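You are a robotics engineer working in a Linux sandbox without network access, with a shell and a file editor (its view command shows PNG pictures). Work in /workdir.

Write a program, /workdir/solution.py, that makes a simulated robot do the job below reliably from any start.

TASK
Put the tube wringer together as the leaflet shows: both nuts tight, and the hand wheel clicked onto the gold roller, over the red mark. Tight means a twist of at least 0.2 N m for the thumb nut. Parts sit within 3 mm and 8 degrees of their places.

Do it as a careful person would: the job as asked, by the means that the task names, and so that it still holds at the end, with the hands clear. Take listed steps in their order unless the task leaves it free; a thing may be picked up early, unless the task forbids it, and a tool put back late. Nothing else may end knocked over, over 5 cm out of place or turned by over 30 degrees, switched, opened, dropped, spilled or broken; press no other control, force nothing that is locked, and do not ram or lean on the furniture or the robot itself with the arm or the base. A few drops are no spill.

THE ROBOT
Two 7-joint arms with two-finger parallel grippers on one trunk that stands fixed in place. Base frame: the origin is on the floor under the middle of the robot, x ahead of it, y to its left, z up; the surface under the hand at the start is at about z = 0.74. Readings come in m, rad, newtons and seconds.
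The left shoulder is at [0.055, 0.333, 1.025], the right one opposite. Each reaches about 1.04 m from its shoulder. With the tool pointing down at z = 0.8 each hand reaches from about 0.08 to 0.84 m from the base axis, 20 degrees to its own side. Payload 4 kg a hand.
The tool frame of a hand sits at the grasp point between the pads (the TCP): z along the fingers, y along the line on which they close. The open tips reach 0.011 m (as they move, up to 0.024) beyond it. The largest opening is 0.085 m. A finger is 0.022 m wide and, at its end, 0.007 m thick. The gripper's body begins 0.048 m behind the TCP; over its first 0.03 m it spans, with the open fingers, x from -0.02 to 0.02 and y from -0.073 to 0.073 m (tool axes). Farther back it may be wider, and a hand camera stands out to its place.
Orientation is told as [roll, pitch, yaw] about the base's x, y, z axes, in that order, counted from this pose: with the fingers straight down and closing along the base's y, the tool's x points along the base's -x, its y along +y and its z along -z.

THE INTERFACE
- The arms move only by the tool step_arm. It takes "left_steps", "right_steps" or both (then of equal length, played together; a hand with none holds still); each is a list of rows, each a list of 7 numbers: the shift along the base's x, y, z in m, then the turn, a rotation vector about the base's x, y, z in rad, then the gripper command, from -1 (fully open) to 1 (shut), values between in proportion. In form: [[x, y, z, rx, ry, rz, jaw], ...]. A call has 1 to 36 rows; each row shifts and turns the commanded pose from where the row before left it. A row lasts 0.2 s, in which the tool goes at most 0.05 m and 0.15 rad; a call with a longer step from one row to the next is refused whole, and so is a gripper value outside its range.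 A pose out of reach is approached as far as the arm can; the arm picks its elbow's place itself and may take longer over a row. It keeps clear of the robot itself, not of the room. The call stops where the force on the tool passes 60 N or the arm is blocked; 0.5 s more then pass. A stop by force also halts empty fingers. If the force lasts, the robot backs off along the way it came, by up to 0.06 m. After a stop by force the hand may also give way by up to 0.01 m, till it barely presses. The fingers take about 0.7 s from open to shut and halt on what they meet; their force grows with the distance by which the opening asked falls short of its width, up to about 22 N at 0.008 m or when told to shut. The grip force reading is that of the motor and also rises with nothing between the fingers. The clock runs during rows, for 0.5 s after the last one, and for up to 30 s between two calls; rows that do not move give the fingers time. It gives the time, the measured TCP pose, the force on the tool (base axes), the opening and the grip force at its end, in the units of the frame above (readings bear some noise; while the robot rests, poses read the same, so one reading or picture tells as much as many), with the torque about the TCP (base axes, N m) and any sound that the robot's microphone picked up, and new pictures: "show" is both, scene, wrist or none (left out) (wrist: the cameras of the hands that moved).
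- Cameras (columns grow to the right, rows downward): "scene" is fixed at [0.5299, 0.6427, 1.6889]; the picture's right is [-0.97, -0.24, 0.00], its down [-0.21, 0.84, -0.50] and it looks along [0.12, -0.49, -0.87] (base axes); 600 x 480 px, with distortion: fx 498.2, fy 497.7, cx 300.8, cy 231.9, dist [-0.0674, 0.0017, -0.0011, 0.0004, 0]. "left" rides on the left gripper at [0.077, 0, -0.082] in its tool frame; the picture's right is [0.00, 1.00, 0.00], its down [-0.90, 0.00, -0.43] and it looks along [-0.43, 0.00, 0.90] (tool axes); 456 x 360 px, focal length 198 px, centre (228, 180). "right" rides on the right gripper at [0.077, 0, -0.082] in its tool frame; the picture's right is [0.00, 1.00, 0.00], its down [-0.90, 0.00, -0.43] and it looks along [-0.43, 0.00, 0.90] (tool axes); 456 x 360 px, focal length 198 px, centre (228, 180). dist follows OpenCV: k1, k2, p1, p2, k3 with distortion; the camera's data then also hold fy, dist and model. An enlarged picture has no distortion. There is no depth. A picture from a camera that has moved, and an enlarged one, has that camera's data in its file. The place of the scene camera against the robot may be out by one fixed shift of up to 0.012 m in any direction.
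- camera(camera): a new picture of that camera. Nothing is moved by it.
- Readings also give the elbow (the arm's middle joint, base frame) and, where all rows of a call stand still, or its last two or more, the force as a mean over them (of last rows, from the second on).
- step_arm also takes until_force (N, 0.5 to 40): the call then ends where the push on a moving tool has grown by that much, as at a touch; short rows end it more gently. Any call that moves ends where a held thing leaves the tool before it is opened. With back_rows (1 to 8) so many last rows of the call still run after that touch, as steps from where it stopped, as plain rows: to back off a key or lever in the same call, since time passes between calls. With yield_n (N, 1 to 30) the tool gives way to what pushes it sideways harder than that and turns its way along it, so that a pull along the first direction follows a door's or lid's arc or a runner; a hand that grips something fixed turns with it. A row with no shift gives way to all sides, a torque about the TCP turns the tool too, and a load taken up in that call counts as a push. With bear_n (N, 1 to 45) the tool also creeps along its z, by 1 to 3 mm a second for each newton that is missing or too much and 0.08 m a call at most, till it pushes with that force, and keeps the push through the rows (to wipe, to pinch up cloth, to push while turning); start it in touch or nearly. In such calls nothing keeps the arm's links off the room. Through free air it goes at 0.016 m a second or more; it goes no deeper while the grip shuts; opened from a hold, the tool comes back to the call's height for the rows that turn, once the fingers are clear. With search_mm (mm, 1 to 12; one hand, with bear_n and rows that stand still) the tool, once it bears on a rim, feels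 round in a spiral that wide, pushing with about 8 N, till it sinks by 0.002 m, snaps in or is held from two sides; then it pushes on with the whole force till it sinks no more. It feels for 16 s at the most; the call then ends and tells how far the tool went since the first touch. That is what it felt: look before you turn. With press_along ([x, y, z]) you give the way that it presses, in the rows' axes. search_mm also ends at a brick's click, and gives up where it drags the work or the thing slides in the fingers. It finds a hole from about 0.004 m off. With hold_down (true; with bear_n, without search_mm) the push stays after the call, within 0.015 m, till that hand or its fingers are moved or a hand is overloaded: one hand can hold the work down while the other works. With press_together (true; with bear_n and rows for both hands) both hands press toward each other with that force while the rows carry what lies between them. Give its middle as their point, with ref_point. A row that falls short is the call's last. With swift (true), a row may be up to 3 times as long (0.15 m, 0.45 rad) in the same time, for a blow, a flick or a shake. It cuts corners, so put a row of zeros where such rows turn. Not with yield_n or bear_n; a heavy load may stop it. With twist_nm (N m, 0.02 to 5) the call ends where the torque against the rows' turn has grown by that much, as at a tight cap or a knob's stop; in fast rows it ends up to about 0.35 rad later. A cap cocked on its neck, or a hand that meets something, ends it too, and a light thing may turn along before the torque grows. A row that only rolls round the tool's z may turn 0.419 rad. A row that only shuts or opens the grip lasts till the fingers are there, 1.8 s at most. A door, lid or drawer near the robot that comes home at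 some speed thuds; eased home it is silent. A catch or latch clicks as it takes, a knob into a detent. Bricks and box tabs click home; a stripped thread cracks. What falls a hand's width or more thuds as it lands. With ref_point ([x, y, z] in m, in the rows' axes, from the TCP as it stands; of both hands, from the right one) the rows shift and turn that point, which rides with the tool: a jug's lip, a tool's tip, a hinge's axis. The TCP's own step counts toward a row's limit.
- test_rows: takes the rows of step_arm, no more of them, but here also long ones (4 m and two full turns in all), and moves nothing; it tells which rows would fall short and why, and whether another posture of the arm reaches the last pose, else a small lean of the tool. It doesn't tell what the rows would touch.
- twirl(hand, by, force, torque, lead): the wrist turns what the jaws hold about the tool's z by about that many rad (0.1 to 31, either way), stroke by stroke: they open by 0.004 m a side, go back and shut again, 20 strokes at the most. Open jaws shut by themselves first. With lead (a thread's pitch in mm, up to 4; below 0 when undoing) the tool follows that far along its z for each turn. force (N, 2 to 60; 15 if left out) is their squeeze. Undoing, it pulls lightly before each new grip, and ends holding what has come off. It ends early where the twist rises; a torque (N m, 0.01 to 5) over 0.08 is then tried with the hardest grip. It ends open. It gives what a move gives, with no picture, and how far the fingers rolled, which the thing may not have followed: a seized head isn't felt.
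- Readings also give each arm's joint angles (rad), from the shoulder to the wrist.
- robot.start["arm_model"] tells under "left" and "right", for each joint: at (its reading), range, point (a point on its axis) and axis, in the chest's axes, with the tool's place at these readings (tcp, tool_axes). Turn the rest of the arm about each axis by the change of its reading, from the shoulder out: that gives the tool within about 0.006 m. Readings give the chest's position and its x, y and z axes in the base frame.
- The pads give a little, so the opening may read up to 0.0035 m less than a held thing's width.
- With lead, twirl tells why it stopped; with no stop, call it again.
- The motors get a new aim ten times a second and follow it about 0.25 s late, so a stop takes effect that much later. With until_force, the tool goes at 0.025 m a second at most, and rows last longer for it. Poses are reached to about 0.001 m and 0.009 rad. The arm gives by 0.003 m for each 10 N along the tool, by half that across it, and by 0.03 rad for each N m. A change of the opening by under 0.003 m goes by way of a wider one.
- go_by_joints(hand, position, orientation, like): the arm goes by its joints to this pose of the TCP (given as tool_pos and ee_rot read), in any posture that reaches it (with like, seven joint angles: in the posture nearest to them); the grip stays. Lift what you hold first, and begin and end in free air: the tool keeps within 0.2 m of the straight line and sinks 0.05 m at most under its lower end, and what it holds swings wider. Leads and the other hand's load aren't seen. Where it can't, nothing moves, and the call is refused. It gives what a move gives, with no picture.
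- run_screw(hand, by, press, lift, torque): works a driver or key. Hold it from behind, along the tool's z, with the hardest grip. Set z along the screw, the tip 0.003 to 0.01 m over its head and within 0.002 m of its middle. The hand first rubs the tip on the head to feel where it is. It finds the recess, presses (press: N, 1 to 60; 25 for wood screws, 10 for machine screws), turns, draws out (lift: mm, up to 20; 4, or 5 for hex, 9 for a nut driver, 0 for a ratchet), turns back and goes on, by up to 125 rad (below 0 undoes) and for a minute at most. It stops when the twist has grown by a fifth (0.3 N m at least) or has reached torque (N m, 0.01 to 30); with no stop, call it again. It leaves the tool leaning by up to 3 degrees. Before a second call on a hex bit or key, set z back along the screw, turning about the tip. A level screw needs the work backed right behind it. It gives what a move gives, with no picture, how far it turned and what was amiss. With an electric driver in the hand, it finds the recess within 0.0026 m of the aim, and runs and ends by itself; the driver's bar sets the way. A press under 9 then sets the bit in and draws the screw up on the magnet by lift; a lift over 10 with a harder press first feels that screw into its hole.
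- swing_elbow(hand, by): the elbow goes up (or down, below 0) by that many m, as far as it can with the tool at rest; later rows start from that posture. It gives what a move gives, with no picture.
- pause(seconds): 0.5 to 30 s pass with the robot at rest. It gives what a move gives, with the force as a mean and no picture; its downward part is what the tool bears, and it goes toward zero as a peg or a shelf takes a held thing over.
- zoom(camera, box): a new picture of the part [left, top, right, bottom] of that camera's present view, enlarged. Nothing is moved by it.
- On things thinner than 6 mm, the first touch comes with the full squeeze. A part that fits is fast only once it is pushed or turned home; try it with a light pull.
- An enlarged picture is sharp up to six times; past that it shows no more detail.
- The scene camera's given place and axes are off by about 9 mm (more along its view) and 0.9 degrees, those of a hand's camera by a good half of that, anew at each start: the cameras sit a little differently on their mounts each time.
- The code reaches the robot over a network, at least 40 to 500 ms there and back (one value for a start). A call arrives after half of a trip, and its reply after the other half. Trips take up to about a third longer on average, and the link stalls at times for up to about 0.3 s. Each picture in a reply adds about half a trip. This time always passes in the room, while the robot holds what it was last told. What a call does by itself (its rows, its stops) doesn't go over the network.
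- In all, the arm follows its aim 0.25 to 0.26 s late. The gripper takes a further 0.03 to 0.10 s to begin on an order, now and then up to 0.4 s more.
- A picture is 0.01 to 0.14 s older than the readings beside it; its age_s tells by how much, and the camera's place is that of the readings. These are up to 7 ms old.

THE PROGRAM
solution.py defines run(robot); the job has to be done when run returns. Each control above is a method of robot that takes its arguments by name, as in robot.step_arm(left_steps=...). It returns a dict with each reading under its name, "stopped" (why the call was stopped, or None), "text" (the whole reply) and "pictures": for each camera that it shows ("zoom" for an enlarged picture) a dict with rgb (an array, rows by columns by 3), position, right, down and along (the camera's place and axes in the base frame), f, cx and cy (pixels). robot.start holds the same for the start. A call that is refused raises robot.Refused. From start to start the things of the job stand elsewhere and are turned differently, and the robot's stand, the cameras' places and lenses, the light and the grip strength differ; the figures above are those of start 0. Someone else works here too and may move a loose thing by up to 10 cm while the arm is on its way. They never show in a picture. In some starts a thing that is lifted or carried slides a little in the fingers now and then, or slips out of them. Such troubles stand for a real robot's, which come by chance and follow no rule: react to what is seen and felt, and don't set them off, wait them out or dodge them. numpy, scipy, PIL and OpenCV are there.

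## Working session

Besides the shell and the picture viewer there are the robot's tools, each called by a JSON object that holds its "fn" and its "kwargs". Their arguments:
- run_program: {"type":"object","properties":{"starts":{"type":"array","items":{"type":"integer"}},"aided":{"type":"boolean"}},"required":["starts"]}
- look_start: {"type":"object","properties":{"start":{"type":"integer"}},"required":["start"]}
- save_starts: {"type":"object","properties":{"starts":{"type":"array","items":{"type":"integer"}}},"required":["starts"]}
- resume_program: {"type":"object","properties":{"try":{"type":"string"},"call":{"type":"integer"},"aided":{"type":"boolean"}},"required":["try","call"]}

Start 0 reads:
time: 0.0
left_tool_pos: [0.4133, 0.3534, 1.1161]
left_ee_rot: [0.0, -0.001, 0.0]
left_ft_force: [0.7, 0.2, -0.7]
left_wrist_torque: [0.01, -0.01, 0.03]
left_width: 0.0851
left_grasp_force: 0.0
left_joint angles: [-1.038, 0.641, -1.785, 1.508, 0.635, 1.749, 2.473]
left_elbow: [0.1758, 0.551, 1.3658]
right_tool_pos: [0.4819, -0.5489, 1.1063]
right_ee_rot: [0.0, 0.0, 0.0]
right_ft_force: [-0.5, -0.3, 0.1]
right_wrist_torque: [0.0, 0.0, -0.01]
right_width: 0.0851
right_grasp_force: 0.1
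right_joint angles: [-0.061, 0.435, 0.714, 1.19, -0.279, 1.611, -2.428]
right_elbow: [0.2393, -0.3472, 1.4073]
chest position: [0.0001, 0.0, 1.0247]
chest axes: [[1.0, -0.0002, 0.0], [0.0002, 1.0, 0.0], [0.0, 0.0, 1.0]]
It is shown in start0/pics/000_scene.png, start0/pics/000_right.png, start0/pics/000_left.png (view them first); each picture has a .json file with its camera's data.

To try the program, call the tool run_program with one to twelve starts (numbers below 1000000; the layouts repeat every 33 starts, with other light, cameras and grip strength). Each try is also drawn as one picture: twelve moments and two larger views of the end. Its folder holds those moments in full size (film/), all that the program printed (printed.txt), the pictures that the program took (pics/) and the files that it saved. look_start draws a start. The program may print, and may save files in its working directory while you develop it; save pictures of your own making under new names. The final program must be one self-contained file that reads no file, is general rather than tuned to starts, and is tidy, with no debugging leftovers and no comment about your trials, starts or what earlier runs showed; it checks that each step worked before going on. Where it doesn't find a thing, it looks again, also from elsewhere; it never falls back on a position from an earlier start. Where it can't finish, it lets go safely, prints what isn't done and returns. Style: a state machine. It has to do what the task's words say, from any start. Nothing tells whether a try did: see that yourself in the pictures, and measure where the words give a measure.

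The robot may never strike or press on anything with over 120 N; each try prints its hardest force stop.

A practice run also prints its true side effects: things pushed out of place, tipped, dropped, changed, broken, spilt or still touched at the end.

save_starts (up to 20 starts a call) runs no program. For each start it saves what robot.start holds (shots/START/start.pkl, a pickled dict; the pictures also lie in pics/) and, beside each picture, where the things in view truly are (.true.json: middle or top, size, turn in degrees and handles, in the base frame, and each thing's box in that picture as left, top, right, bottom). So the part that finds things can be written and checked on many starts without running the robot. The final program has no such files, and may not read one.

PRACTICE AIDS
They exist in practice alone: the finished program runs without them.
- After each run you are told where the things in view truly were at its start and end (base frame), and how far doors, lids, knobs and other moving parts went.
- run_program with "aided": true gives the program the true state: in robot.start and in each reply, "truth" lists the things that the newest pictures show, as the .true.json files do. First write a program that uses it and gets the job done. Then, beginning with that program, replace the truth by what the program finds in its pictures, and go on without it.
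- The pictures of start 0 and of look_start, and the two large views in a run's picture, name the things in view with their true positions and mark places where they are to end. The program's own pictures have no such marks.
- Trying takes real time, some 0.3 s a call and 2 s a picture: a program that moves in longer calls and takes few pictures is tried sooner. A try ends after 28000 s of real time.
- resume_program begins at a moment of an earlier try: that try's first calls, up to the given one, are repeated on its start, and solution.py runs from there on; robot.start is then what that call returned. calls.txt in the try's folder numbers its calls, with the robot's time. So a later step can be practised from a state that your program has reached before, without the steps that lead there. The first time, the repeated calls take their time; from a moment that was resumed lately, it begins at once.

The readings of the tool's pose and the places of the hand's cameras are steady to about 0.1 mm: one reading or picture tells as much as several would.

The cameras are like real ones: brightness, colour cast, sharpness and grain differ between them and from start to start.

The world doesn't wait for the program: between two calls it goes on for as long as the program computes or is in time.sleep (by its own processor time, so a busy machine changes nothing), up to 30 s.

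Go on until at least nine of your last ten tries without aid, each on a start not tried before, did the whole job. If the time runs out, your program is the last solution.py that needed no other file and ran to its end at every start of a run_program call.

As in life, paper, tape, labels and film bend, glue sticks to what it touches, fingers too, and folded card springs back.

```bash
cd /workdir; ls -laR . | head -50; cat start0/pics/*.json; nproc; free -g; python3 -c "import cv2, scipy, numpy; print(cv2.__version__, scipy.__version__, numpy.__version__)"
```

```text
.:
total 16
drwxr-xr-x  4 agent agent 4096 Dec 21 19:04 .
drwxr-xr-x 22 root  root  4096 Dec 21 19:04 ..
drwxr-xr-x  2 agent agent 4096 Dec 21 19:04 pics
drwxr-xr-x  3 agent agent 4096 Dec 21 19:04 start0

./pics:
total 8
drwxr-xr-x 2 agent agent 4096 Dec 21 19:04 .
drwxr-xr-x 4 agent agent 4096 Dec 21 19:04 ..

./start0:
total 12
drwxr-xr-x 3 agent agent 4096 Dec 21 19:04 .
drwxr-xr-x 4 agent agent 4096 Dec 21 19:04 ..
drwxr-xr-x 2 agent agent 4096 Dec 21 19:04 pics

./start0/pics:
total 840
drwxr-xr-x 2 agent agent   4096 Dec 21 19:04 .
drwxr-xr-x 3 agent agent   4096 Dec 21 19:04 ..
-rw-r--r-- 1 agent agent    191 Jan  1  1970 000_left.json
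-rw-r--r-- 1 agent agent 229648 Jan  1  1970 000_left.png
-rw-r--r-- 1 agent agent    198 Jan  1  1970 000_right.json
-rw-r--r-- 1 agent agent 225836 Jan  1  1970 000_right.png
-rw-r--r-- 1 agent agent    278 Jan  1  1970 000_scene.json
-rw-r--r-- 1 agent agent 375853 Jan  1  1970 000_scene.png
{"position": [0.337, 0.3531, 1.1971], "right": [0.0008, 1.0, -0.0016], "down": [0.902, -0.0, 0.4319], "along": [0.4319, -0.0018, -0.902], "f": 198.1, "cx": 228.0, "cy": 180.0, "age_s": 0.103}{"position": [0.4044, -0.5485, 1.1877], "right": [0.0014, 1.0, -0.0014], "down": [0.9024, -0.0007, 0.4309], "along": [0.4309, -0.0019, -0.9024], "f": 198.1, "cx": 228.0, "cy": 180.0, "age_s": 0.094}{"position": [0.5299, 0.6427, 1.6889], "right": [-0.9714, -0.2375, 0.0], "down": [-0.2055, 0.8403, -0.5016], "along": [0.1191, -0.4873, -0.8651], "f": 498.2, "cx": 300.8, "cy": 231.9, "fy": 497.7, "dist": [-0.0674, 0.0017, -0.0011, 0.0004, 0], "model": "radial", "age_s": 0.105}2
               total        used        free      shared  buff/cache   available
Mem:               3           0           3           0           0           3
Swap:              0           0           0
4.12.0 1.16.1 2.3.5
```

View /workdir/start0/pics/000_scene.png

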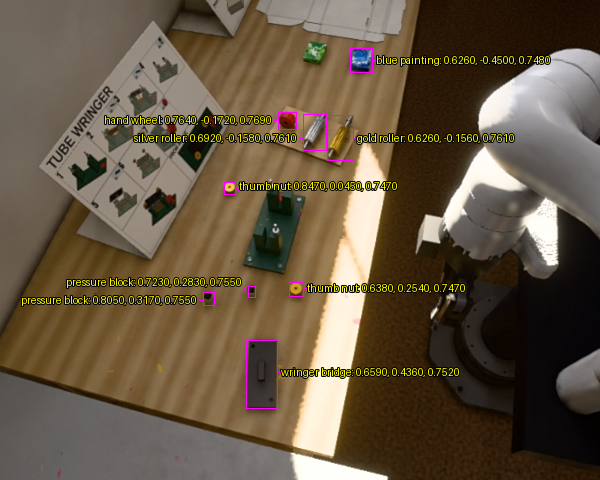

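View /workdir/start0/pics/000_left.png

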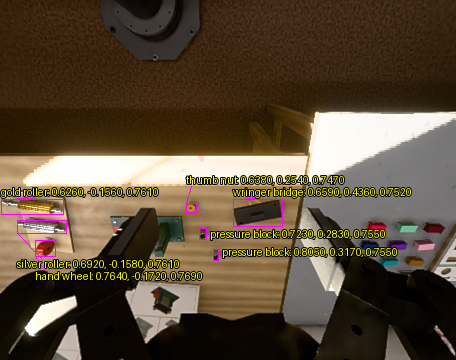

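View /workdir/start0/pics/000_right.png

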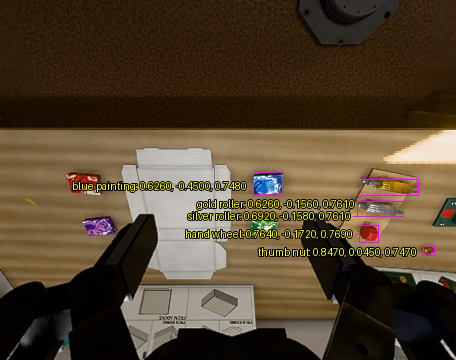

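{"fn": "save_starts", "kwargs": {"starts": [0,1,2,3,4,5,6,7,8,9,10,11,12,13,14,15,16,17,18,19]}}

```text
shots/0: start.pkl, pics/000_scene.true.json, pics/000_right.true.json, pics/000_left.true.json
shots/1: start.pkl, pics/000_scene.true.json, pics/000_right.true.json, pics/000_left.true.json
shots/2: start.pkl, pics/000_scene.true.json, pics/000_right.true.json, pics/000_left.true.json
shots/3: start.pkl, pics/000_scene.true.json, pics/000_right.true.json, pics/000_left.true.json
shots/4: start.pkl, pics/000_scene.true.json, pics/000_right.true.json, pics/000_left.true.json
shots/5: start.pkl, pics/000_scene.true.json, pics/000_right.true.json, pics/000_left.true.json
shots/6: start.pkl, pics/000_scene.true.json, pics/000_right.true.json, pics/000_left.true.json
shots/7: start.pkl, pics/000_scene.true.json, pics/000_right.true.json, pics/000_left.true.json
shots/8: start.pkl, pics/000_scene.true.json, pics/000_right.true.json, pics/000_left.true.json
shots/9: start.pkl, pics/000_scene.true.json, pics/000_right.true.json, pics/000_left.true.json
shots/10: start.pkl, pics/000_scene.true.json, pics/000_right.true.json, pics/000_left.true.json
shots/11: start.pkl, pics/000_scene.true.json, pics/000_right.true.json, pics/000_left.true.json
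shots/12: start.pkl, pics/000_scene.true.json, pics/000_right.true.json, pics/000_left.true.json
shots/13: start.pkl, pics/000_scene.true.json, pics/000_right.true.json, pics/000_left.true.json
shots/14: start.pkl, pics/000_scene.true.json, pics/000_right.true.json, pics/000_left.true.json
shots/15: start.pkl, pics/000_scene.true.json, pics/000_right.true.json, pics/000_left.true.json
shots/16: start.pkl, pics/000_scene.true.json, pics/000_right.true.json, pics/000_left.true.json
shots/17: start.pkl, pics/000_scene.true.json, pics/000_right.true.json, pics/000_left.true.json
shots/18: start.pkl, pics/000_scene.true.json, pics/000_right.true.json, pics/000_left.true.json
shots/19: start.pkl, pics/000_scene.true.json, pics/000_right.true.json, pics/000_left.true.json
```

```bash
cd /workdir; cat > solution.py <<'E'
import numpy as np, pickle
from PIL import Image
def run(robot):
    s=robot.start
    print({k:(v if k not in('pictures',) else list(v)) for k,v in s.items()})
    print([m for m in dir(robot) if not m.startswith('_')])
    for i,b in enumerate([[30,10,250,270],[40,110,140,210],[90,60,190,160],[120,20,220,120],[130,90,230,190],[90,160,190,260],[225,170,325,280],[270,90,370,170],[180,260,320,420]]):
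        r=robot.zoom(camera='scene',box=b)
        print(r['text'])
        p=r['pictures']['zoom']
        print({k:v for k,v in p.items() if k!='rgb'}, p['rgb'].shape)
E
```

```text
(no output)
```

{"fn": "run_program", "kwargs": {"starts": [0], "aided": true}}

```text
start 0: the program ran to its end; ended at 1 s after 9 calls; force stops 0; side effects: none; picture: runs/002_start0/film.png
truly, at the start (base frame, m): gold roller middle [0.626, -0.156, 0.761], turned 26.0 degrees; silver roller middle [0.692, -0.158, 0.761], turned -4.0 degrees; pressure block middle [0.723, 0.283, 0.755], turned 16.0 degrees; pressure block middle [0.805, 0.317, 0.755], turned 85.0 degrees; wringer bridge middle [0.659, 0.436, 0.752], turned -76.0 degrees; hand wheel middle [0.764, -0.172, 0.769], turned 169.0 degrees; thumb nut middle [0.638, 0.254, 0.747], turned 119.0 degrees; thumb nut middle [0.847, 0.045, 0.747], turned -11.0 degrees; blue painting middle [0.626, -0.45, 0.748], turned -86.0 degrees
truly, at the end (base frame, m): gold roller middle [0.626, -0.156, 0.761], turned 26.0 degrees; silver roller middle [0.692, -0.158, 0.761], turned -4.0 degrees; pressure block middle [0.723, 0.283, 0.755], turned 16.0 degrees; pressure block middle [0.805, 0.317, 0.755], turned 85.0 degrees; wringer bridge middle [0.659, 0.436, 0.752], turned -76.0 degrees; hand wheel middle [0.764, -0.172, 0.769], turned 169.0 degrees; thumb nut middle [0.638, 0.254, 0.747], turned 119.0 degrees; thumb nut middle [0.847, 0.045, 0.747], turned -11.0 degrees; blue painting middle [0.626, -0.45, 0.748], turned -86.0 degrees
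55,  0.8403, -0.5016]), 'along': array([ 0.1191, -0.4873, -0.8651]), 'f': 886.8, 'cx': 584.9, 'cy': 408.9, 'age_s': 0.085} (479, 600, 3)
4.66 times; it has an f, cx and cy of its own
{'position': array([0.5299, 0.6427, 1.6889]), 'right': array([-0.9714, -0.2375,  0.    ]), 'down': array([-0.2055,  0.8403, -0.5016]), 'along': array([ 0.1191, -0.4873, -0.8651]), 'f': 2322.3, 'cx': 1300.1, 'cy': 581.3, 'age_s': 0.095} (479, 600, 3)
4.64 times; it has an f, cx and cy of its own
{'position': array([0.5299, 0.6427, 1.6889]), 'right': array([-0.9714, -0.2375,  0.    ]), 'down': array([-0.2055,  0.8403, -0.5016]), 'along': array([ 0.1191, -0.4873, -0.8651]), 'f': 2310.6, 'cx': 1057.3, 'cy': 813.9, 'age_s': 0.105} (479, 600, 3)
4.60 times; it has an f, cx and cy of its own
{'position': array([0.5299, 0.6427, 1.6889]), 'right': array([-0.9714, -0.2375,  0.    ]), 'down': array([-0.2055,  0.8403, -0.5016]), 'along': array([ 0.1191, -0.4873, -0.8651]), 'f': 2293.1, 'cx': 911.9, 'cy': 996.4, 'age_s': 0.106} (479, 600, 3)
4.70 times; it has an f, cx and cy of its own
{'position': array([0.5299, 0.6427, 1.6889]), 'right': array([-0.9714, -0.2375,  0.    ]), 'down': array([-0.2055,  0.8403, -0.5016]), 'along': array([ 0.1191, -0.4873, -0.8651]), 'f': 2342.2, 'cx': 873.7, 'cy': 676.3, 'age_s': 0.106} (479, 600, 3)
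4.72 times; it has an f, cx and cy of its own
{'position': array([0.5299, 0.6427, 1.6889]), 'right': array([-0.9714, -0.2375,  0.    ]), 'down': array([-0.2055,  0.8403, -0.5016]), 'along': array([ 0.1191, -0.4873, -0.8651]), 'f': 2350.3, 'cx': 1066.4, 'cy': 343.8, 'age_s': 0.086} (479, 600, 3)
4.34 times; it has an f, cx and cy of its own
{'position': array([0.5299, 0.6427, 1.6889]), 'right': array([-0.9714, -0.2375,  0.    ]), 'down': array([-0.2055,  0.8403, -0.5016]), 'along': array([ 0.1191, -0.4873, -0.8651]), 'f': 2162.2, 'cx': 412.4, 'cy': 269.3, 'age_s': 0.106} (479, 600, 3)
5.92 times; it has an f, cx and cy of its own
{'position': array([0.5299, 0.6427, 1.6889]), 'right': array([-0.9714, -0.2375,  0.    ]), 'down': array([-0.2055,  0.8403, -0.5016]), 'along': array([ 0.1191, -0.4873, -0.8651]), 'f': 2950.0, 'cx': 185.5, 'cy': 845.6, 'age_s': 0.083} (479, 600, 3)
2.94 times; it has an f, cx and cy of its own
{'position': array([0.5299, 0.6427, 1.6889]), 'right': array([-0.9714, -0.2375,  0.    ]), 'down': array([-0.2055,  0.8403, -0.5016]), 'along': array([ 0.1191, -0.4873, -0.8651]), 'f': 1462.3, 'cx': 451.5, 'cy': -82.7, 'age_s': 0.083} (479, 600, 3)
```

```bash
cd /workdir; ls -R runs/002_start0; head -c 7000 runs/002_start0/printed.txt; cat shots/0/pics/000_scene.true.json
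```

```text
runs/002_start0:
calls.txt
film
film.png
pics
printed.txt
solution.py

runs/002_start0/film:
00_0s.png
01_0s.png
02_0s.png
03_0s.png
04_0s.png
05_0s.png
06_1s.png
07_1s.png
08_1s.png
09_1s.png
10_1s.png
11_1s.png

runs/002_start0/pics:
000_left.json
000_left.png
000_right.json
000_right.png
000_scene.json
000_scene.png
001_zoom.json
001_zoom.png
002_zoom.json
002_zoom.png
003_zoom.json
003_zoom.png
004_zoom.json
004_zoom.png
005_zoom.json
005_zoom.png
006_zoom.json
006_zoom.png
007_zoom.json
007_zoom.png
008_zoom.json
008_zoom.png
009_zoom.json
009_zoom.png
{'stopped': None, 'text': 'time: 0.0\nleft_tool_pos: [0.4133, 0.3534, 1.1161]\nleft_ee_rot: [0.0, -0.001, 0.0]\nleft_ft_force: [0.7, 0.2, -0.7]\nleft_wrist_torque: [0.01, -0.01, 0.03]\nleft_width: 0.0851\nleft_grasp_force: 0.0\nleft_joint angles: [-1.038, 0.641, -1.785, 1.508, 0.635, 1.749, 2.473]\nleft_elbow: [0.1758, 0.551, 1.3658]\nright_tool_pos: [0.4819, -0.5489, 1.1063]\nright_ee_rot: [0.0, 0.0, 0.0]\nright_ft_force: [-0.5, -0.3, 0.1]\nright_wrist_torque: [0.0, 0.0, -0.01]\nright_width: 0.0851\nright_grasp_force: 0.1\nright_joint angles: [-0.061, 0.435, 0.714, 1.19, -0.279, 1.611, -2.428]\nright_elbow: [0.2393, -0.3472, 1.4073]\nchest position: [0.0001, 0.0, 1.0247]\nchest axes: [[1.0, -0.0002, 0.0], [0.0002, 1.0, 0.0], [0.0, 0.0, 1.0]]', 'time': 0.0, 'left_tool_pos': [0.4133, 0.3534, 1.1161], 'left_ee_rot': [0.0, -0.001, 0.0], 'left_ft_force': [0.7, 0.2, -0.7], 'left_wrist_torque': [0.01, -0.01, 0.03], 'left_width': 0.0851, 'left_grasp_force': 0.0, 'left_joint angles': [-1.038, 0.641, -1.785, 1.508, 0.635, 1.749, 2.473], 'left_elbow': [0.1758, 0.551, 1.3658], 'right_tool_pos': [0.4819, -0.5489, 1.1063], 'right_ee_rot': [0.0, 0.0, 0.0], 'right_ft_force': [-0.5, -0.3, 0.1], 'right_wrist_torque': [0.0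, 0.0, -0.01], 'right_width': 0.0851, 'right_grasp_force': 0.1, 'right_joint angles': [-0.061, 0.435, 0.714, 1.19, -0.279, 1.611, -2.428], 'right_elbow': [0.2393, -0.3472, 1.4073], 'chest position': [0.0001, 0.0, 1.0247], 'chest axes': [[1.0, -0.0002, 0.0], [0.0002, 1.0, 0.0], [0.0, 0.0, 1.0]], 'truth': [{'name': 'gold roller', 'centre': [0.626, -0.156, 0.761], 'size': [0.026, 0.026, 0.144], 'yaw': 26.0, 'tilt': 90, 'foot_top_z': [0.748, 0.774]}, {'name': 'silver roller', 'centre': [0.692, -0.158, 0.761], 'size': [0.026, 0.026, 0.122], 'yaw': -4.0, 'tilt': 90, 'foot_top_z': [0.748, 0.774]}, {'name': 'pressure block', 'centre': [0.723, 0.283, 0.755], 'size': [0.014, 0.014, 0.03], 'yaw': 16.0, 'tilt': 0, 'foot_top_z': [0.74, 0.77]}, {'name': 'pressure block', 'centre': [0.805, 0.317, 0.755], 'size': [0.014, 0.014, 0.03], 'yaw': 85.0, 'tilt': 0, 'foot_top_z': [0.74, 0.77]}, {'name': 'wringer bridge', 'centre': [0.659, 0.436, 0.752], 'size': [0.128, 0.054, 0.025], 'yaw': -76.0, 'tilt': 0, 'foot_top_z': [0.74, 0.765]}, {'name': 'hand wheel', 'centre': [0.764, -0.172, 0.769], 'size': [0.042, 0.04, 0.022], 'yaw': 169.0, 'tilt': 90, 'foot_top_z': [0.745, 0.792]}, {'name': 'thumb nut', 'centre': [0.638, 0.254, 0.747], 'size': [0.026, 0.025, 0.014], 'yaw': 119.0, 'tilt': 0, 'foot_top_z': [0.74, 0.754]}, {'name': 'thumb nut', 'centre': [0.847, 0.045, 0.747], 'size': [0.026, 0.025, 0.014], 'yaw': -11.0, 'tilt': 0, 'foot_top_z': [0.74, 0.754]}, {'name': 'blue painting', 'centre': [0.626, -0.45, 0.748], 'size': [0.07, 0.05, 0.016], 'yaw': -86.0, 'tilt': 0, 'foot_top_z': [0.74, 0.756]}], 'pictures': ['scene', 'right', 'left'], 'arm_model': {'left': {'at': [-1.0383, 0.64071, -1.786, 1.50727, 0.63565, 1.74899, 2.47296], 'range': [[-3.05433, 3.05433], [-2.19911, 2.19911], [-3.05433, 3.05433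], [0.03491, 2.53073], [-3.05433, 3.05433], [-2.04204, 2.04204], [-3.05433, 3.05433]], 'point': [[0.06, 0.33, -0.1284], [0.0554, 0.3327, 0.0], [0.1137, 0.4443, 0.1687], [0.1739, 0.5491, 0.341], [0.3312, 0.4184, 0.3819], [0.4129, 0.3537, 0.4008], [0.4129, 0.3535, 0.2333]], 'axis': [[0.0, 0.0, -1.0], [-0.8616, 0.5076, 0.0], [0.3035, 0.515, 0.8017], [0.5816, 0.5663, -0.584], [0.7725, -0.6095, 0.1782], [0.6194, 0.7851, 0.0003], [0.001, -0.0004, -1.0]], 'slides': [False, False, False, False, False, False, False], 'tcp': [0.4131, 0.3535, 0.0913], 'tool_axes': [[-1.0, -0.0006, -0.001], [-0.0006, 1.0, -0.0004], [0.001, -0.0004, -1.0]]}, 'right': {'at': [-0.06021, 0.43494, 0.71384, 1.19101, -0.27978, 1.61111, -2.42705], 'range': [[-3.05433, 3.05433], [-2.19911, 2.19911], [-3.05433, 3.05433], [0.03491, 2.53073], [-3.05433, 3.05433], [-2.04204, 2.04204], [-3.05433, 3.05433]], 'point': [[0.06, -0.33, -0.1284], [0.0597, -0.3354, 0.0], [0.1478, -0.3471, 0.1908], [0.2404, -0.3478, 0.3798], [0.4018, -0.4797, 0.3865], [0.4818, -0.5489, 0.3907], [0.4819, -0.5488, 0.2233]], 'axis': [[0.0, 0.0, 1.0], [0.0602, 0.9982, 0.0], [-0.4207, 0.0254, -0.9069], [0.6382, 0.7187, -0.2759], [-0.7548, 0.6547, -0.0404], [0.6552, 0.7554, 0.0], [0.0, 0.0001, 1.0]], 'slides': [False, False, False, False, False, False, False], 'tcp': [0.482, -0.5488, 0.0812], 'tool_axes': [[-1.0, 0.0, 0.0], [0.0, 1.0, -0.0001], [0.0, -0.0001, -1.0]]}}}
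['Refused', 'start']
1.78 times; it has an f, cx and cy of its own
{'position': array([0.5299, 0.6427, 1.6889]), 'right': array([-0.9714, -0.2375,  0.    ]), 'down': array([-0.2055,  0.8403, -0.5016]), 'along': array([ 0.1191, -0.4873, -0.8651]), 'f': 886.8, 'cx': 584.9, 'cy': 408.9, 'age_s': 0.085} (479, 600, 3)
4.66 times; it has an f, cx and cy of its own
{'position': array([0.5299, 0.6427, 1.6889]), 'right': array([-0.9714, -0.2375,  0.    ]), 'down': array([-0.2055,  0.8403, -0.5016]), 'along': array([ 0.1191, -0.4873, -0.8651]), 'f': 2322.3, 'cx': 1300.1, 'cy': 581.3, 'age_s': 0.095} (479, 600, 3)
4.64 times; it has an f, cx and cy of its own
{'position': array([0.5299, 0.6427, 1.6889]), 'right': array([-0.9714, -0.2375,  0.    ]), 'down': array([-0.2055,  0.8403, -0.5016]), 'along': array([ 0.1191, -0.4873, -0.8651]), 'f': 2310.6, 'cx': 1057.3, 'cy': 813.9, 'age_s': 0.105} (479, 600, 3)
4.60 times; it has an f, cx and cy of its own
{'position': array([0.5299, 0.6427, 1.6889]), 'right': array([-0.9714, -0.2375,  0.    ]), 'down': array([-0.2055,  0.8403, -0.5016]), 'along': array([ 0.1191, -0.4873, -0.8651]), 'f': 2293.1, 'cx': 911.9, 'cy': 996.4, 'age_s': 0.106} (479, 600, 3)
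4.70 times; it has an f, cx and cy of its own
{'position': array([0.5299, 0.6427, 1.6889]), 'right': array([-0.9714, -0.2375,  0.    ]), 'down': array([-0.2055,  0.8403, -0.5016]), 'along': array([ 0.1191, -0.4873, -0.8651]), 'f': 2342.2, 'cx': 873.7, 'cy': 676.3, 'age_s': 0.106} (479, 600, 3)
4.72 times; it has an f, cx and cy of its own
{'position': array([0.5299, 0.6427, 1.6889]), 'right': array([-0.9714, -0.2375,  0.    ]), 'down': array([-0.2055,  0.8403, -0.5016]), 'along': array([ 0.1191, -0.4873, -0.8651]), 'f': 2350.3, 'cx': 1066.4, 'cy': 343.8, 'age_s': 0.086} (479, 600, 3)
4.34 times; it has an f, cx and cy of its own
{'position': array([0.5299, 0.6427, 1.6889]), 'right': array([-0.9714, -0.2375,  0.    ]), 'down': array([-0.2055,  0.8403, -0.5016]), 'along': array([ 0.1191, -0.4873, -0.8651]), 'f': 2162.2, 'cx': 412.4, 'cy': 269.3, 'age_s': 0.106} (479, 600, 3)
5.92 times; it has an f, cx and cy of its own
{'position': array([0.5299, 0.6427, 1.6889]), 'right': array([-0.9714, -0.2375,  0.    ]), 'down': array([-0.2055,  0.8403, -0.5016]), 'along': array([ 0.1191, -0.4873, -0.8651]), 'f': 2950.0, 'cx': 185.5, 'cy': 845.6, 'age_s': 0.083} (479, 600, 3)
2.94 times; it has an f, cx and cy of its own
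{'position': array([0.5299, 0.6427, 1.6889]), 'right': array([-0.9714, -0.2375,  0.    ]), 'down': array([-0.2055,  0.8403, {"time_s": 0.0, "things": [{"name": "gold roller", "centre": [0.626, -0.156, 0.761], "size": [0.026, 0.026, 0.144], "yaw": 26.0, "tilt": 90, "foot_top_z": [0.748, 0.774], "box": [327, 115, 353, 160]}, {"name": "silver roller", "centre": [0.692, -0.158, 0.761], "size": [0.026, 0.026, 0.122], "yaw": -4.0, "tilt": 90, "foot_top_z": [0.748, 0.774], "box": [303, 114, 326, 150]}, {"name": "pressure block", "centre": [0.723, 0.283, 0.755], "size": [0.014, 0.014, 0.03], "yaw": 16.0, "tilt": 0, "foot_top_z": [0.74, 0.77], "box": [248, 286, 255, 297]}, {"name": "pressure block", "centre": [0.805, 0.317, 0.755], "size": [0.014, 0.014, 0.03], "yaw": 85.0, "tilt": 0, "foot_top_z": [0.74, 0.77], "box": [203, 292, 214, 305]}, {"name": "wringer bridge", "centre": [0.659, 0.436, 0.752], "size": [0.128, 0.054, 0.025], "yaw": -76.0, "tilt": 0, "foot_top_z": [0.74, 0.765], "box": [246, 340, 277, 408]}, {"name": "hand wheel", "centre": [0.764, -0.172, 0.769], "size": [0.042, 0.04, 0.022], "yaw": 169.0, "tilt": 90, "foot_top_z": [0.745, 0.792], "box": [278, 112, 296, 129]}, {"name": "thumb nut", "centre": [0.638, 0.254, 0.747], "size": [0.026, 0.025, 0.014], "yaw": 119.0, "tilt": 0, "foot_top_z": [0.74, 0.754], "box": [289, 282, 303, 296]}, {"name": "thumb nut", "centre": [0.847, 0.045, 0.747], "size": [0.026, 0.025, 0.014], "yaw": -11.0, "tilt": 0, "foot_top_z": [0.74, 0.754], "box": [224, 182, 235, 194]}, {"name": "blue painting", "centre": [0.626, -0.45, 0.748], "size": [0.07, 0.05, 0.016], "yaw": -86.0, "tilt": 0, "foot_top_z": [0.74, 0.756], "box": [350, 48, 372, 72]}]}
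```

View /workdir/runs/002_start0/pics/001_zoom.png

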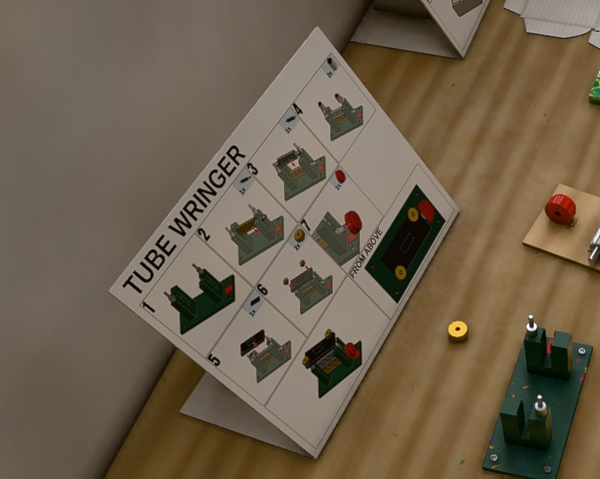

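```bash
cd /workdir; mkdir -p tmp; cat > mont.py <<'E'
import sys
from PIL import Image
def mont(files,out,cols,scale=1.0):
    ims=[Image.open(f).convert('RGB') for f in files]
    w=int(max(i.width for i in ims)*scale);h=int(max(i.height for i in ims)*scale)
    rows=(len(ims)+cols-1)//cols
    M=Image.new('RGB',(w*cols,h*rows))
    for k,i in enumerate(ims):
        M.paste(i.resize((int(i.width*scale),int(i.height*scale)),Image.LANCZOS),((k%cols)*w,(k//cols)*h))
    M.save(out)
if __name__=='__main__':
    mont(sys.argv[4:],sys.argv[1],int(sys.argv[2]),float(sys.argv[3]))
E
python3 mont.py tmp/a.png 3 1 runs/002_start0/pics/00[2-7]_zoom.png;python3 mont.py tmp/b.png 2 1 runs/002_start0/pics/00[8-9]_zoom.png
```

```text
(no output)
```

View /workdir/tmp/a.png

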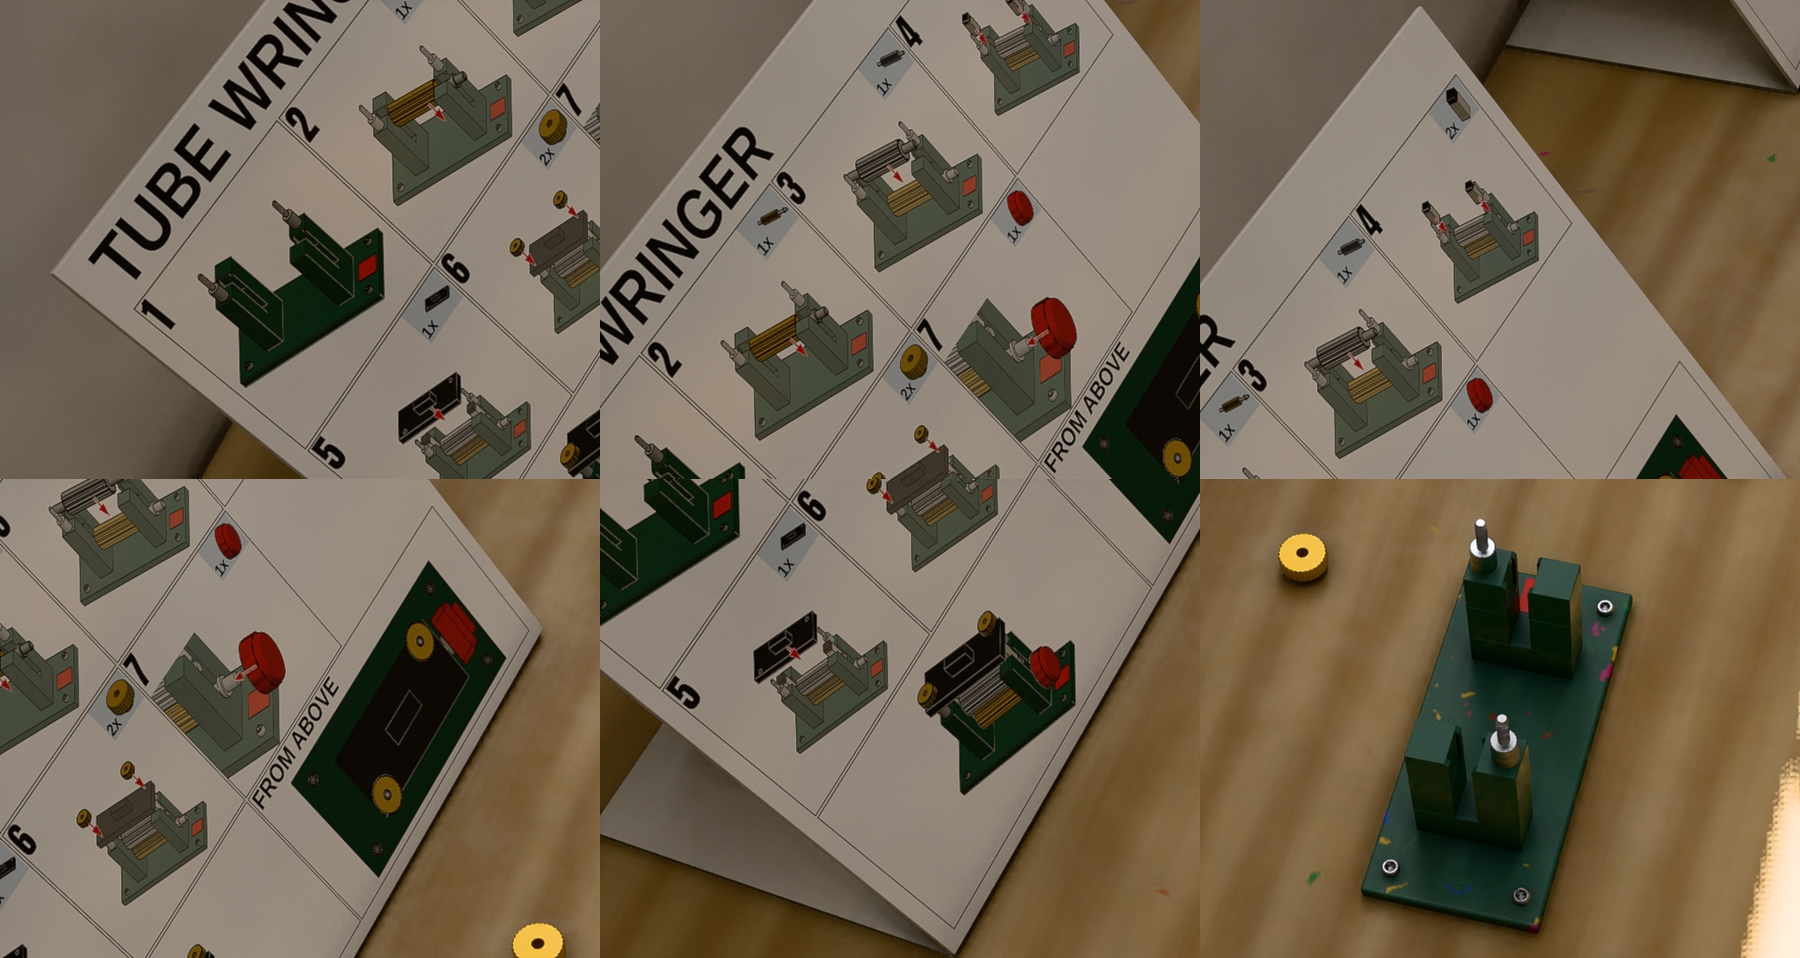

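View /workdir/tmp/b.png

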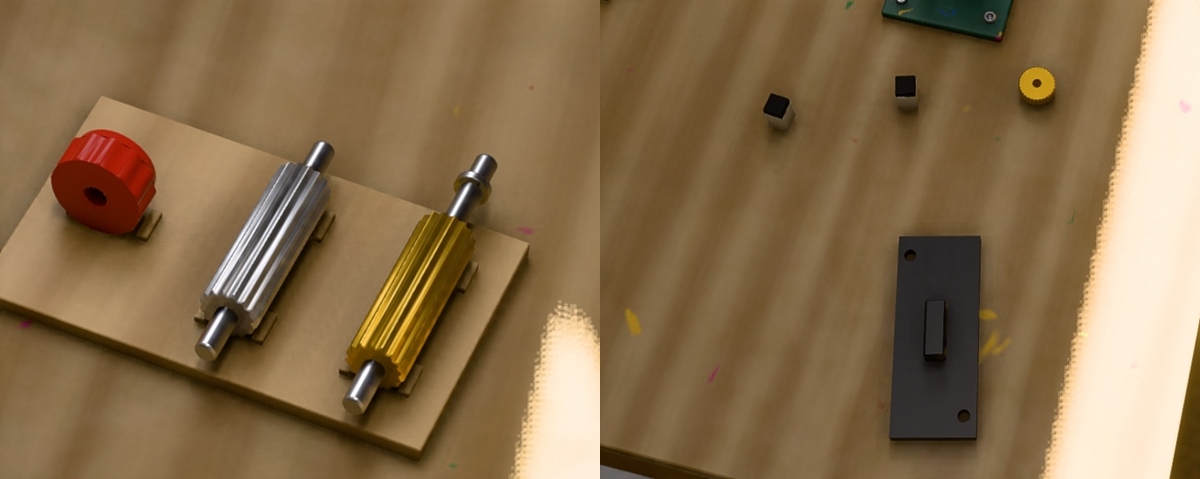

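View /workdir/runs/002_start0/film.png

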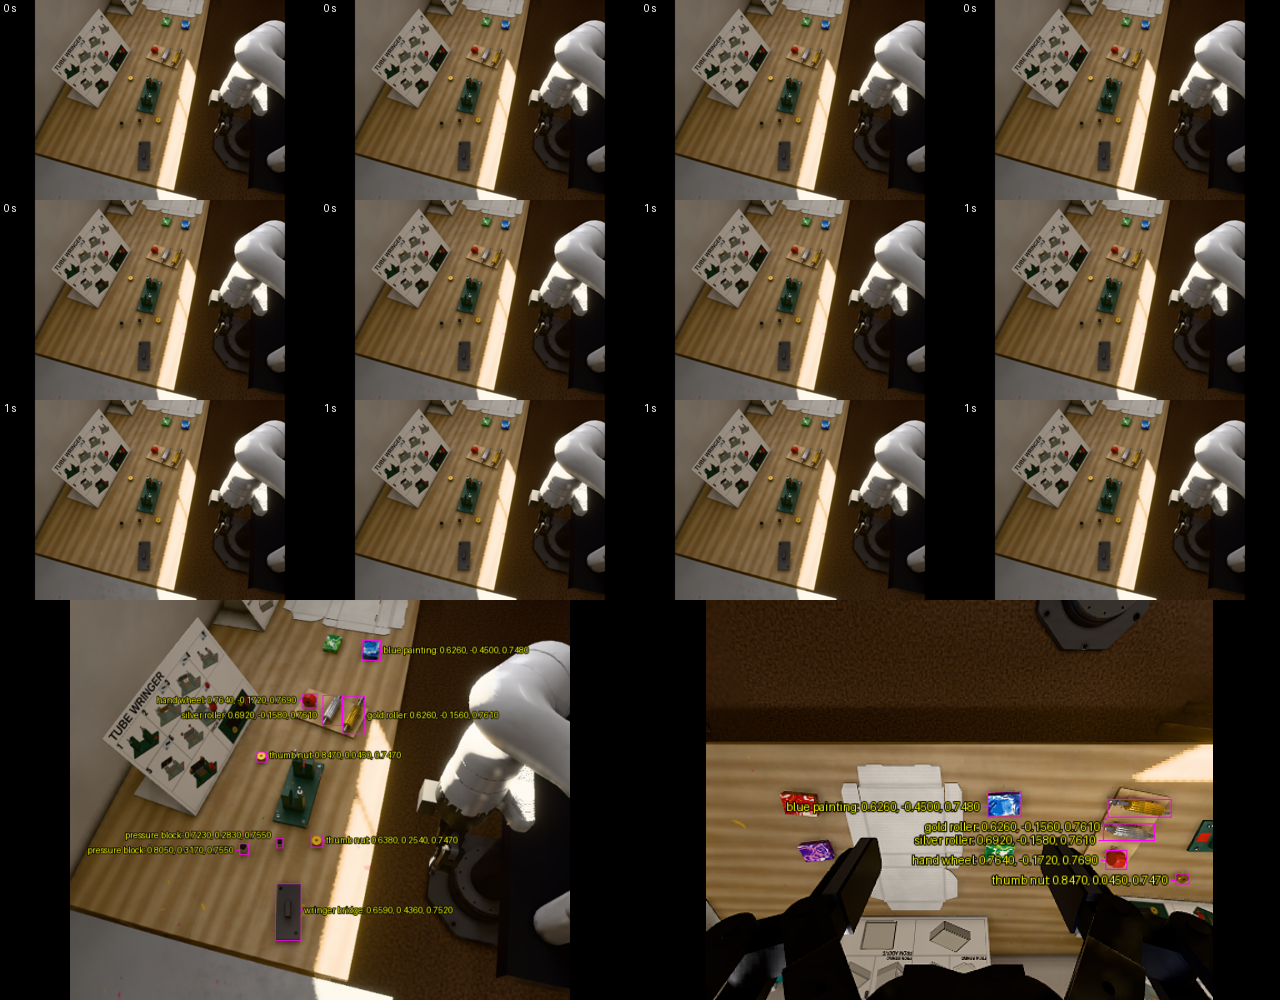

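```bash
cd /workdir; python3 mont.py tmp/a.png 4 0.8 shots/{0,1,2,3,4,5,6,7,8,9,10,11}/pics/000_scene.png; python3 mont.py tmp/b.png 4 0.8 shots/{12,13,14,15,16,17,18,19}/pics/000_scene.png
python3 - <<'E'
import json,pickle,glob
for s in range(20):
    T={}
    for c in ('scene','left','right'):
        for t in json.load(open(f'shots/{s}/pics/000_{c}.true.json'))['things']:
            T[(t['name'],tuple(t['centre']))]=t
    st=pickle.load(open(f'shots/{s}/start.pkl','rb'))
    print(s,'cam',st['pictures']['scene']['position'],st['left_tool_pos'],st['right_tool_pos'],st['chest position'])
    print('    ','; '.join(f"{k[0].split()[0][:4]} {k[1][0]:.3f},{k[1][1]:.3f},{k[1][2]:.3f} {t['yaw']:.0f}" for k,t in sorted(T.items()) if 'paint' not in k[0]))
E
```

```text
0 cam [0.5299 0.6427 1.6889] [0.4133, 0.3534, 1.1161] [0.4819, -0.5489, 1.1063] [0.0001, 0.0, 1.0247]
     gold 0.626,-0.156,0.761 26; hand 0.764,-0.172,0.769 169; pres 0.723,0.283,0.755 16; pres 0.805,0.317,0.755 85; silv 0.692,-0.158,0.761 -4; thum 0.638,0.254,0.747 119; thum 0.847,0.045,0.747 -11; wrin 0.659,0.436,0.752 -76
1 cam [0.491  0.6483 1.4714] [0.4409, 0.1305, 1.0821] [0.4054, -0.2171, 1.1072] [-0.0001, 0.0002, 1.0248]
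     gold 0.515,-0.259,0.761 16; hand 0.647,-0.300,0.769 158; pres 0.368,-0.053,0.755 -20; pres 0.591,-0.105,0.755 -169; roll 0.584,-0.274,0.746 -112; silv 0.579,-0.273,0.761 -14; thum 0.591,-0.013,0.747 9; thum 0.635,-0.062,0.747 -5; wrin 0.458,0.206,0.752 -96
2 cam [0.2624 0.7314 1.3822] [0.4362, 0.1456, 1.1299] [0.4051, -0.2174, 1.1361] [-0.0001, 0.0002, 1.0248]
     gold 0.597,-0.257,0.761 72; hand 0.704,-0.170,0.769 -145; pres 0.448,-0.043,0.755 54; pres 0.733,0.022,0.755 -156; silv 0.644,-0.211,0.761 42; thum 0.496,-0.024,0.747 27; thum 0.505,0.045,0.747 -168; wrin 0.575,0.311,0.752 -32
3 cam [0.1121 0.0351 1.7187] [0.4808, 0.2532, 1.0543] [0.4336, -0.1518, 1.065] [0.0, 0.0, 1.0249]
     gold 0.399,-0.234,0.761 38; hand 0.537,-0.222,0.769 -180; pres 0.325,0.068,0.755 91; pres 0.400,0.248,0.755 -162; roll 0.469,-0.222,0.746 -90; silv 0.464,-0.222,0.761 8; thum 0.616,0.007,0.747 146; thum 0.643,-0.075,0.747 -51; tube 0.805,0.094,0.873 -96; wrin 0.545,0.273,0.752 17
4 cam [ 0.2763 -0.6382  1.3475] [0.4287, 0.3346, 1.0673] [0.4378, -0.14, 1.1003] [-0.0, -0.0, 1.0248]
     gold 0.504,-0.199,0.761 16; hand 0.636,-0.240,0.769 158; pres 0.452,0.199,0.755 105; pres 0.628,0.197,0.755 -19; roll 0.573,-0.215,0.746 -112; silv 0.568,-0.213,0.761 -14; thum 0.473,0.036,0.747 138; thum 0.762,0.167,0.747 30; wrin 0.483,0.348,0.752 0
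5 cam [0.3704 0.6088 1.6333] [0.411, 0.2064, 1.098] [0.4432, -0.1217, 1.1191] [0.0, 0.0001, 1.0249]
     gold 0.587,-0.140,0.761 38; hand 0.725,-0.126,0.769 -179; pres 0.621,-0.020,0.755 -23; pres 0.784,0.240,0.755 171; roll 0.657,-0.128,0.746 -89; silv 0.652,-0.128,0.761 9; thum 0.524,0.100,0.747 -88; thum 0.595,0.252,0.747 85; wrin 0.859,0.404,0.752 121
6 cam [ 0.1472 -0.5351  1.4017] [0.4228, 0.1806, 1.0693] [0.4438, -0.1201, 1.0939] [-0.0, -0.0, 1.0248]
     gold 0.474,-0.208,0.761 50; hand 0.607,-0.168,0.769 -168; pres 0.672,0.117,0.755 162; pres 0.685,0.166,0.755 137; roll 0.540,-0.183,0.746 -78; silv 0.536,-0.184,0.761 20; thum 0.484,0.058,0.747 105; thum 0.673,0.010,0.747 11; wrin 0.566,0.225,0.752 -159
7 cam [ 0.2499 -0.704   1.3765] [0.4252, 0.1756, 1.0947] [0.4336, -0.1532, 1.118] [-0.0, -0.0001, 1.0246]
     gold 0.629,-0.214,0.761 35; hand 0.768,-0.208,0.769 178; pres 0.412,-0.044,0.755 132; pres 0.529,-0.079,0.755 -33; silv 0.695,-0.206,0.761 6; thum 0.753,0.100,0.747 101; thum 0.776,0.163,0.747 -7; wrin 0.624,0.214,0.752 -7
8 cam [-0.168  -0.7255  1.468 ] [0.5425, -0.0316, 1.0632] [0.4613, -0.4826, 1.0944] [0.0001, 0.0, 1.0248]
     gold 0.297,-0.693,0.761 26; hand 0.434,-0.710,0.769 168; pres 0.522,-0.643,0.755 -10; pres 0.550,-0.293,0.755 132; roll 0.367,-0.696,0.746 -102; silv 0.362,-0.695,0.761 -4; thum 0.392,-0.504,0.747 57; thum 0.403,-0.376,0.747 -132; wrin 0.673,-0.267,0.752 77
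9 cam [ 0.571  -0.4889  1.6116] [0.4891, 0.2366, 1.0483] [0.4164, -0.1953, 1.1189] [-0.0001, 0.0, 1.0247]
     gold 0.574,-0.159,0.761 31; hand 0.712,-0.162,0.769 174; pres 0.502,0.212,0.755 -6; pres 0.722,0.202,0.755 -43; roll 0.644,-0.155,0.746 -96; silv 0.640,-0.155,0.761 2; thum 0.676,0.222,0.747 35; thum 0.821,-0.020,0.747 -49; wrin 0.536,0.021,0.752 126
10 cam [0.4589 0.5543 1.5488] [0.442, 0.1267, 1.1082] [0.4587, -0.2913, 1.0623] [0.0, -0.0001, 1.0247]
     gold 0.549,-0.348,0.761 65; hand 0.667,-0.275,0.769 -153; pres 0.644,0.064,0.755 -19; pres 0.710,0.019,0.755 146; roll 0.606,-0.306,0.746 -63; silv 0.602,-0.309,0.761 35; thum 0.436,-0.155,0.747 90; thum 0.667,-0.005,0.747 -86; wrin 0.496,0.147,0.752 116
11 cam [-0.0213  0.5723  1.4841] [0.4127, 0.3537, 1.1252] [0.4784, -0.5549, 1.0425] [-0.0001, 0.0002, 1.0248]
     gold 0.542,-0.157,0.761 37; hand 0.680,-0.146,0.769 180; pres 0.528,0.105,0.755 -16; pres 0.633,0.301,0.755 -173; silv 0.607,-0.146,0.761 8; thum 0.711,0.192,0.747 42; thum 0.725,0.305,0.747 157; wrin 0.671,0.440,0.752 -9
12 cam [ 0.3097 -0.6694  1.5261] [0.4408, 0.1311, 1.0753] [0.4154, -0.1969, 1.0955] [0.0, -0.0001, 1.0249]
     gold 0.489,-0.312,0.761 50; hand 0.622,-0.272,0.769 -168; pres 0.732,0.030,0.755 -85; pres 0.836,0.277,0.755 -40; roll 0.555,-0.287,0.746 -78; silv 0.550,-0.288,0.761 20; thum 0.510,-0.030,0.747 -39; thum 0.740,0.074,0.747 116; wrin 0.488,0.246,0.752 -64
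13 cam [-0.0429 -0.2365  1.5871] [0.4344, 0.3271, 1.0892] [0.4544, -0.071, 1.0868] [-0.0001, -0.0001, 1.0249]
     gold 0.274,-0.100,0.761 7; hand 0.399,-0.161,0.769 149; pres 0.365,0.330,0.755 -151; pres 0.577,0.109,0.755 -133; roll 0.340,-0.126,0.746 -120; silv 0.336,-0.124,0.761 -23; thum 0.501,0.030,0.747 76; thum 0.568,0.042,0.747 67; tube 0.749,0.077,0.873 -98; wrin 0.560,0.285,0.752 -70
14 cam [0.3728 0.9605 1.6981] [0.4319, 0.1579, 1.0992] [0.4292, -0.1652, 1.0635] [0.0001, 0.0001, 1.0249]
     gold 0.646,-0.291,0.761 57; hand 0.773,-0.235,0.769 -161; pres 0.512,0.039,0.755 94; pres 0.720,0.230,0.755 42; roll 0.709,-0.258,0.746 -71; silv 0.704,-0.259,0.761 27; thum 0.540,-0.004,0.747 144; thum 0.606,0.156,0.747 75; wrin 0.790,0.311,0.752 89
15 cam [ 0.3526 -0.6872  1.372 ] [0.4289, 0.1659, 1.1217] [0.4271, -0.1706, 1.1107] [-0.0001, -0.0, 1.0247]
     gold 0.657,-0.236,0.761 -2; hand 0.771,-0.314,0.769 141; pres 0.559,0.012,0.755 -178; pres 0.560,-0.126,0.755 153; silv 0.714,-0.268,0.761 -31; thum 0.520,0.168,0.747 48; thum 0.609,0.284,0.747 -59; wrin 0.678,0.193,0.752 28
16 cam [ 0.5155 -0.6155  1.4027] [0.398, 0.2301, 1.1114] [0.4454, -0.1131, 1.0585] [-0.0, 0.0001, 1.0248]
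     gold 0.622,-0.167,0.761 24; hand 0.759,-0.188,0.769 166; pres 0.529,-0.041,0.755 19; pres 0.544,0.158,0.755 95; roll 0.692,-0.172,0.746 -104; silv 0.688,-0.171,0.761 -6; thum 0.541,0.073,0.747 125; thum 0.762,0.047,0.747 -131; wrin 0.690,0.271,0.752 29
17 cam [ 0.453  -0.6406  1.3807] [0.4497, 0.306, 1.0345] [0.4415, -0.1287, 1.0423] [-0.0, -0.0, 1.0247]
     gold 0.613,-0.198,0.761 64; hand 0.731,-0.127,0.769 -154; pres 0.487,0.195,0.755 46; pres 0.541,0.105,0.755 -13; roll 0.671,-0.157,0.746 -64; silv 0.666,-0.159,0.761 34; thum 0.469,0.029,0.747 64; thum 0.536,0.171,0.747 180; wrin 0.644,0.340,0.752 -145
18 cam [0.4811 0.6407 1.3999] [0.4507, 0.0908, 1.0714] [0.397, -0.2324, 1.0977] [0.0001, -0.0001, 1.0248]
     gold 0.616,-0.350,0.761 47; hand 0.750,-0.316,0.769 -170; pres 0.520,-0.040,0.755 160; pres 0.532,-0.225,0.755 -38; silv 0.678,-0.328,0.761 17; thum 0.577,-0.048,0.747 -149; thum 0.606,0.086,0.747 -33; wrin 0.722,0.234,0.752 -115
19 cam [ 0.1392 -0.8593  1.5105] [0.5323, 0.3834, 1.0301] [0.4517, -0.0855, 1.0466] [-0.0, -0.0, 1.0248]
     crim 0.654,0.627,0.750 -96; gold 0.668,-0.232,0.761 41; hand 0.805,-0.211,0.769 -176; mint 0.654,0.712,0.750 -90; navy 0.723,0.628,0.750 -96; oran 0.785,0.626,0.750 -94; pres 0.570,0.204,0.755 -166; pres 0.626,0.317,0.755 120; roll 0.737,-0.216,0.746 -86; silv 0.732,-0.216,0.761 12; thum 0.516,0.054,0.747 52; thum 0.680,0.123,0.747 -130; wrin 0.747,0.244,0.752 -59
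```

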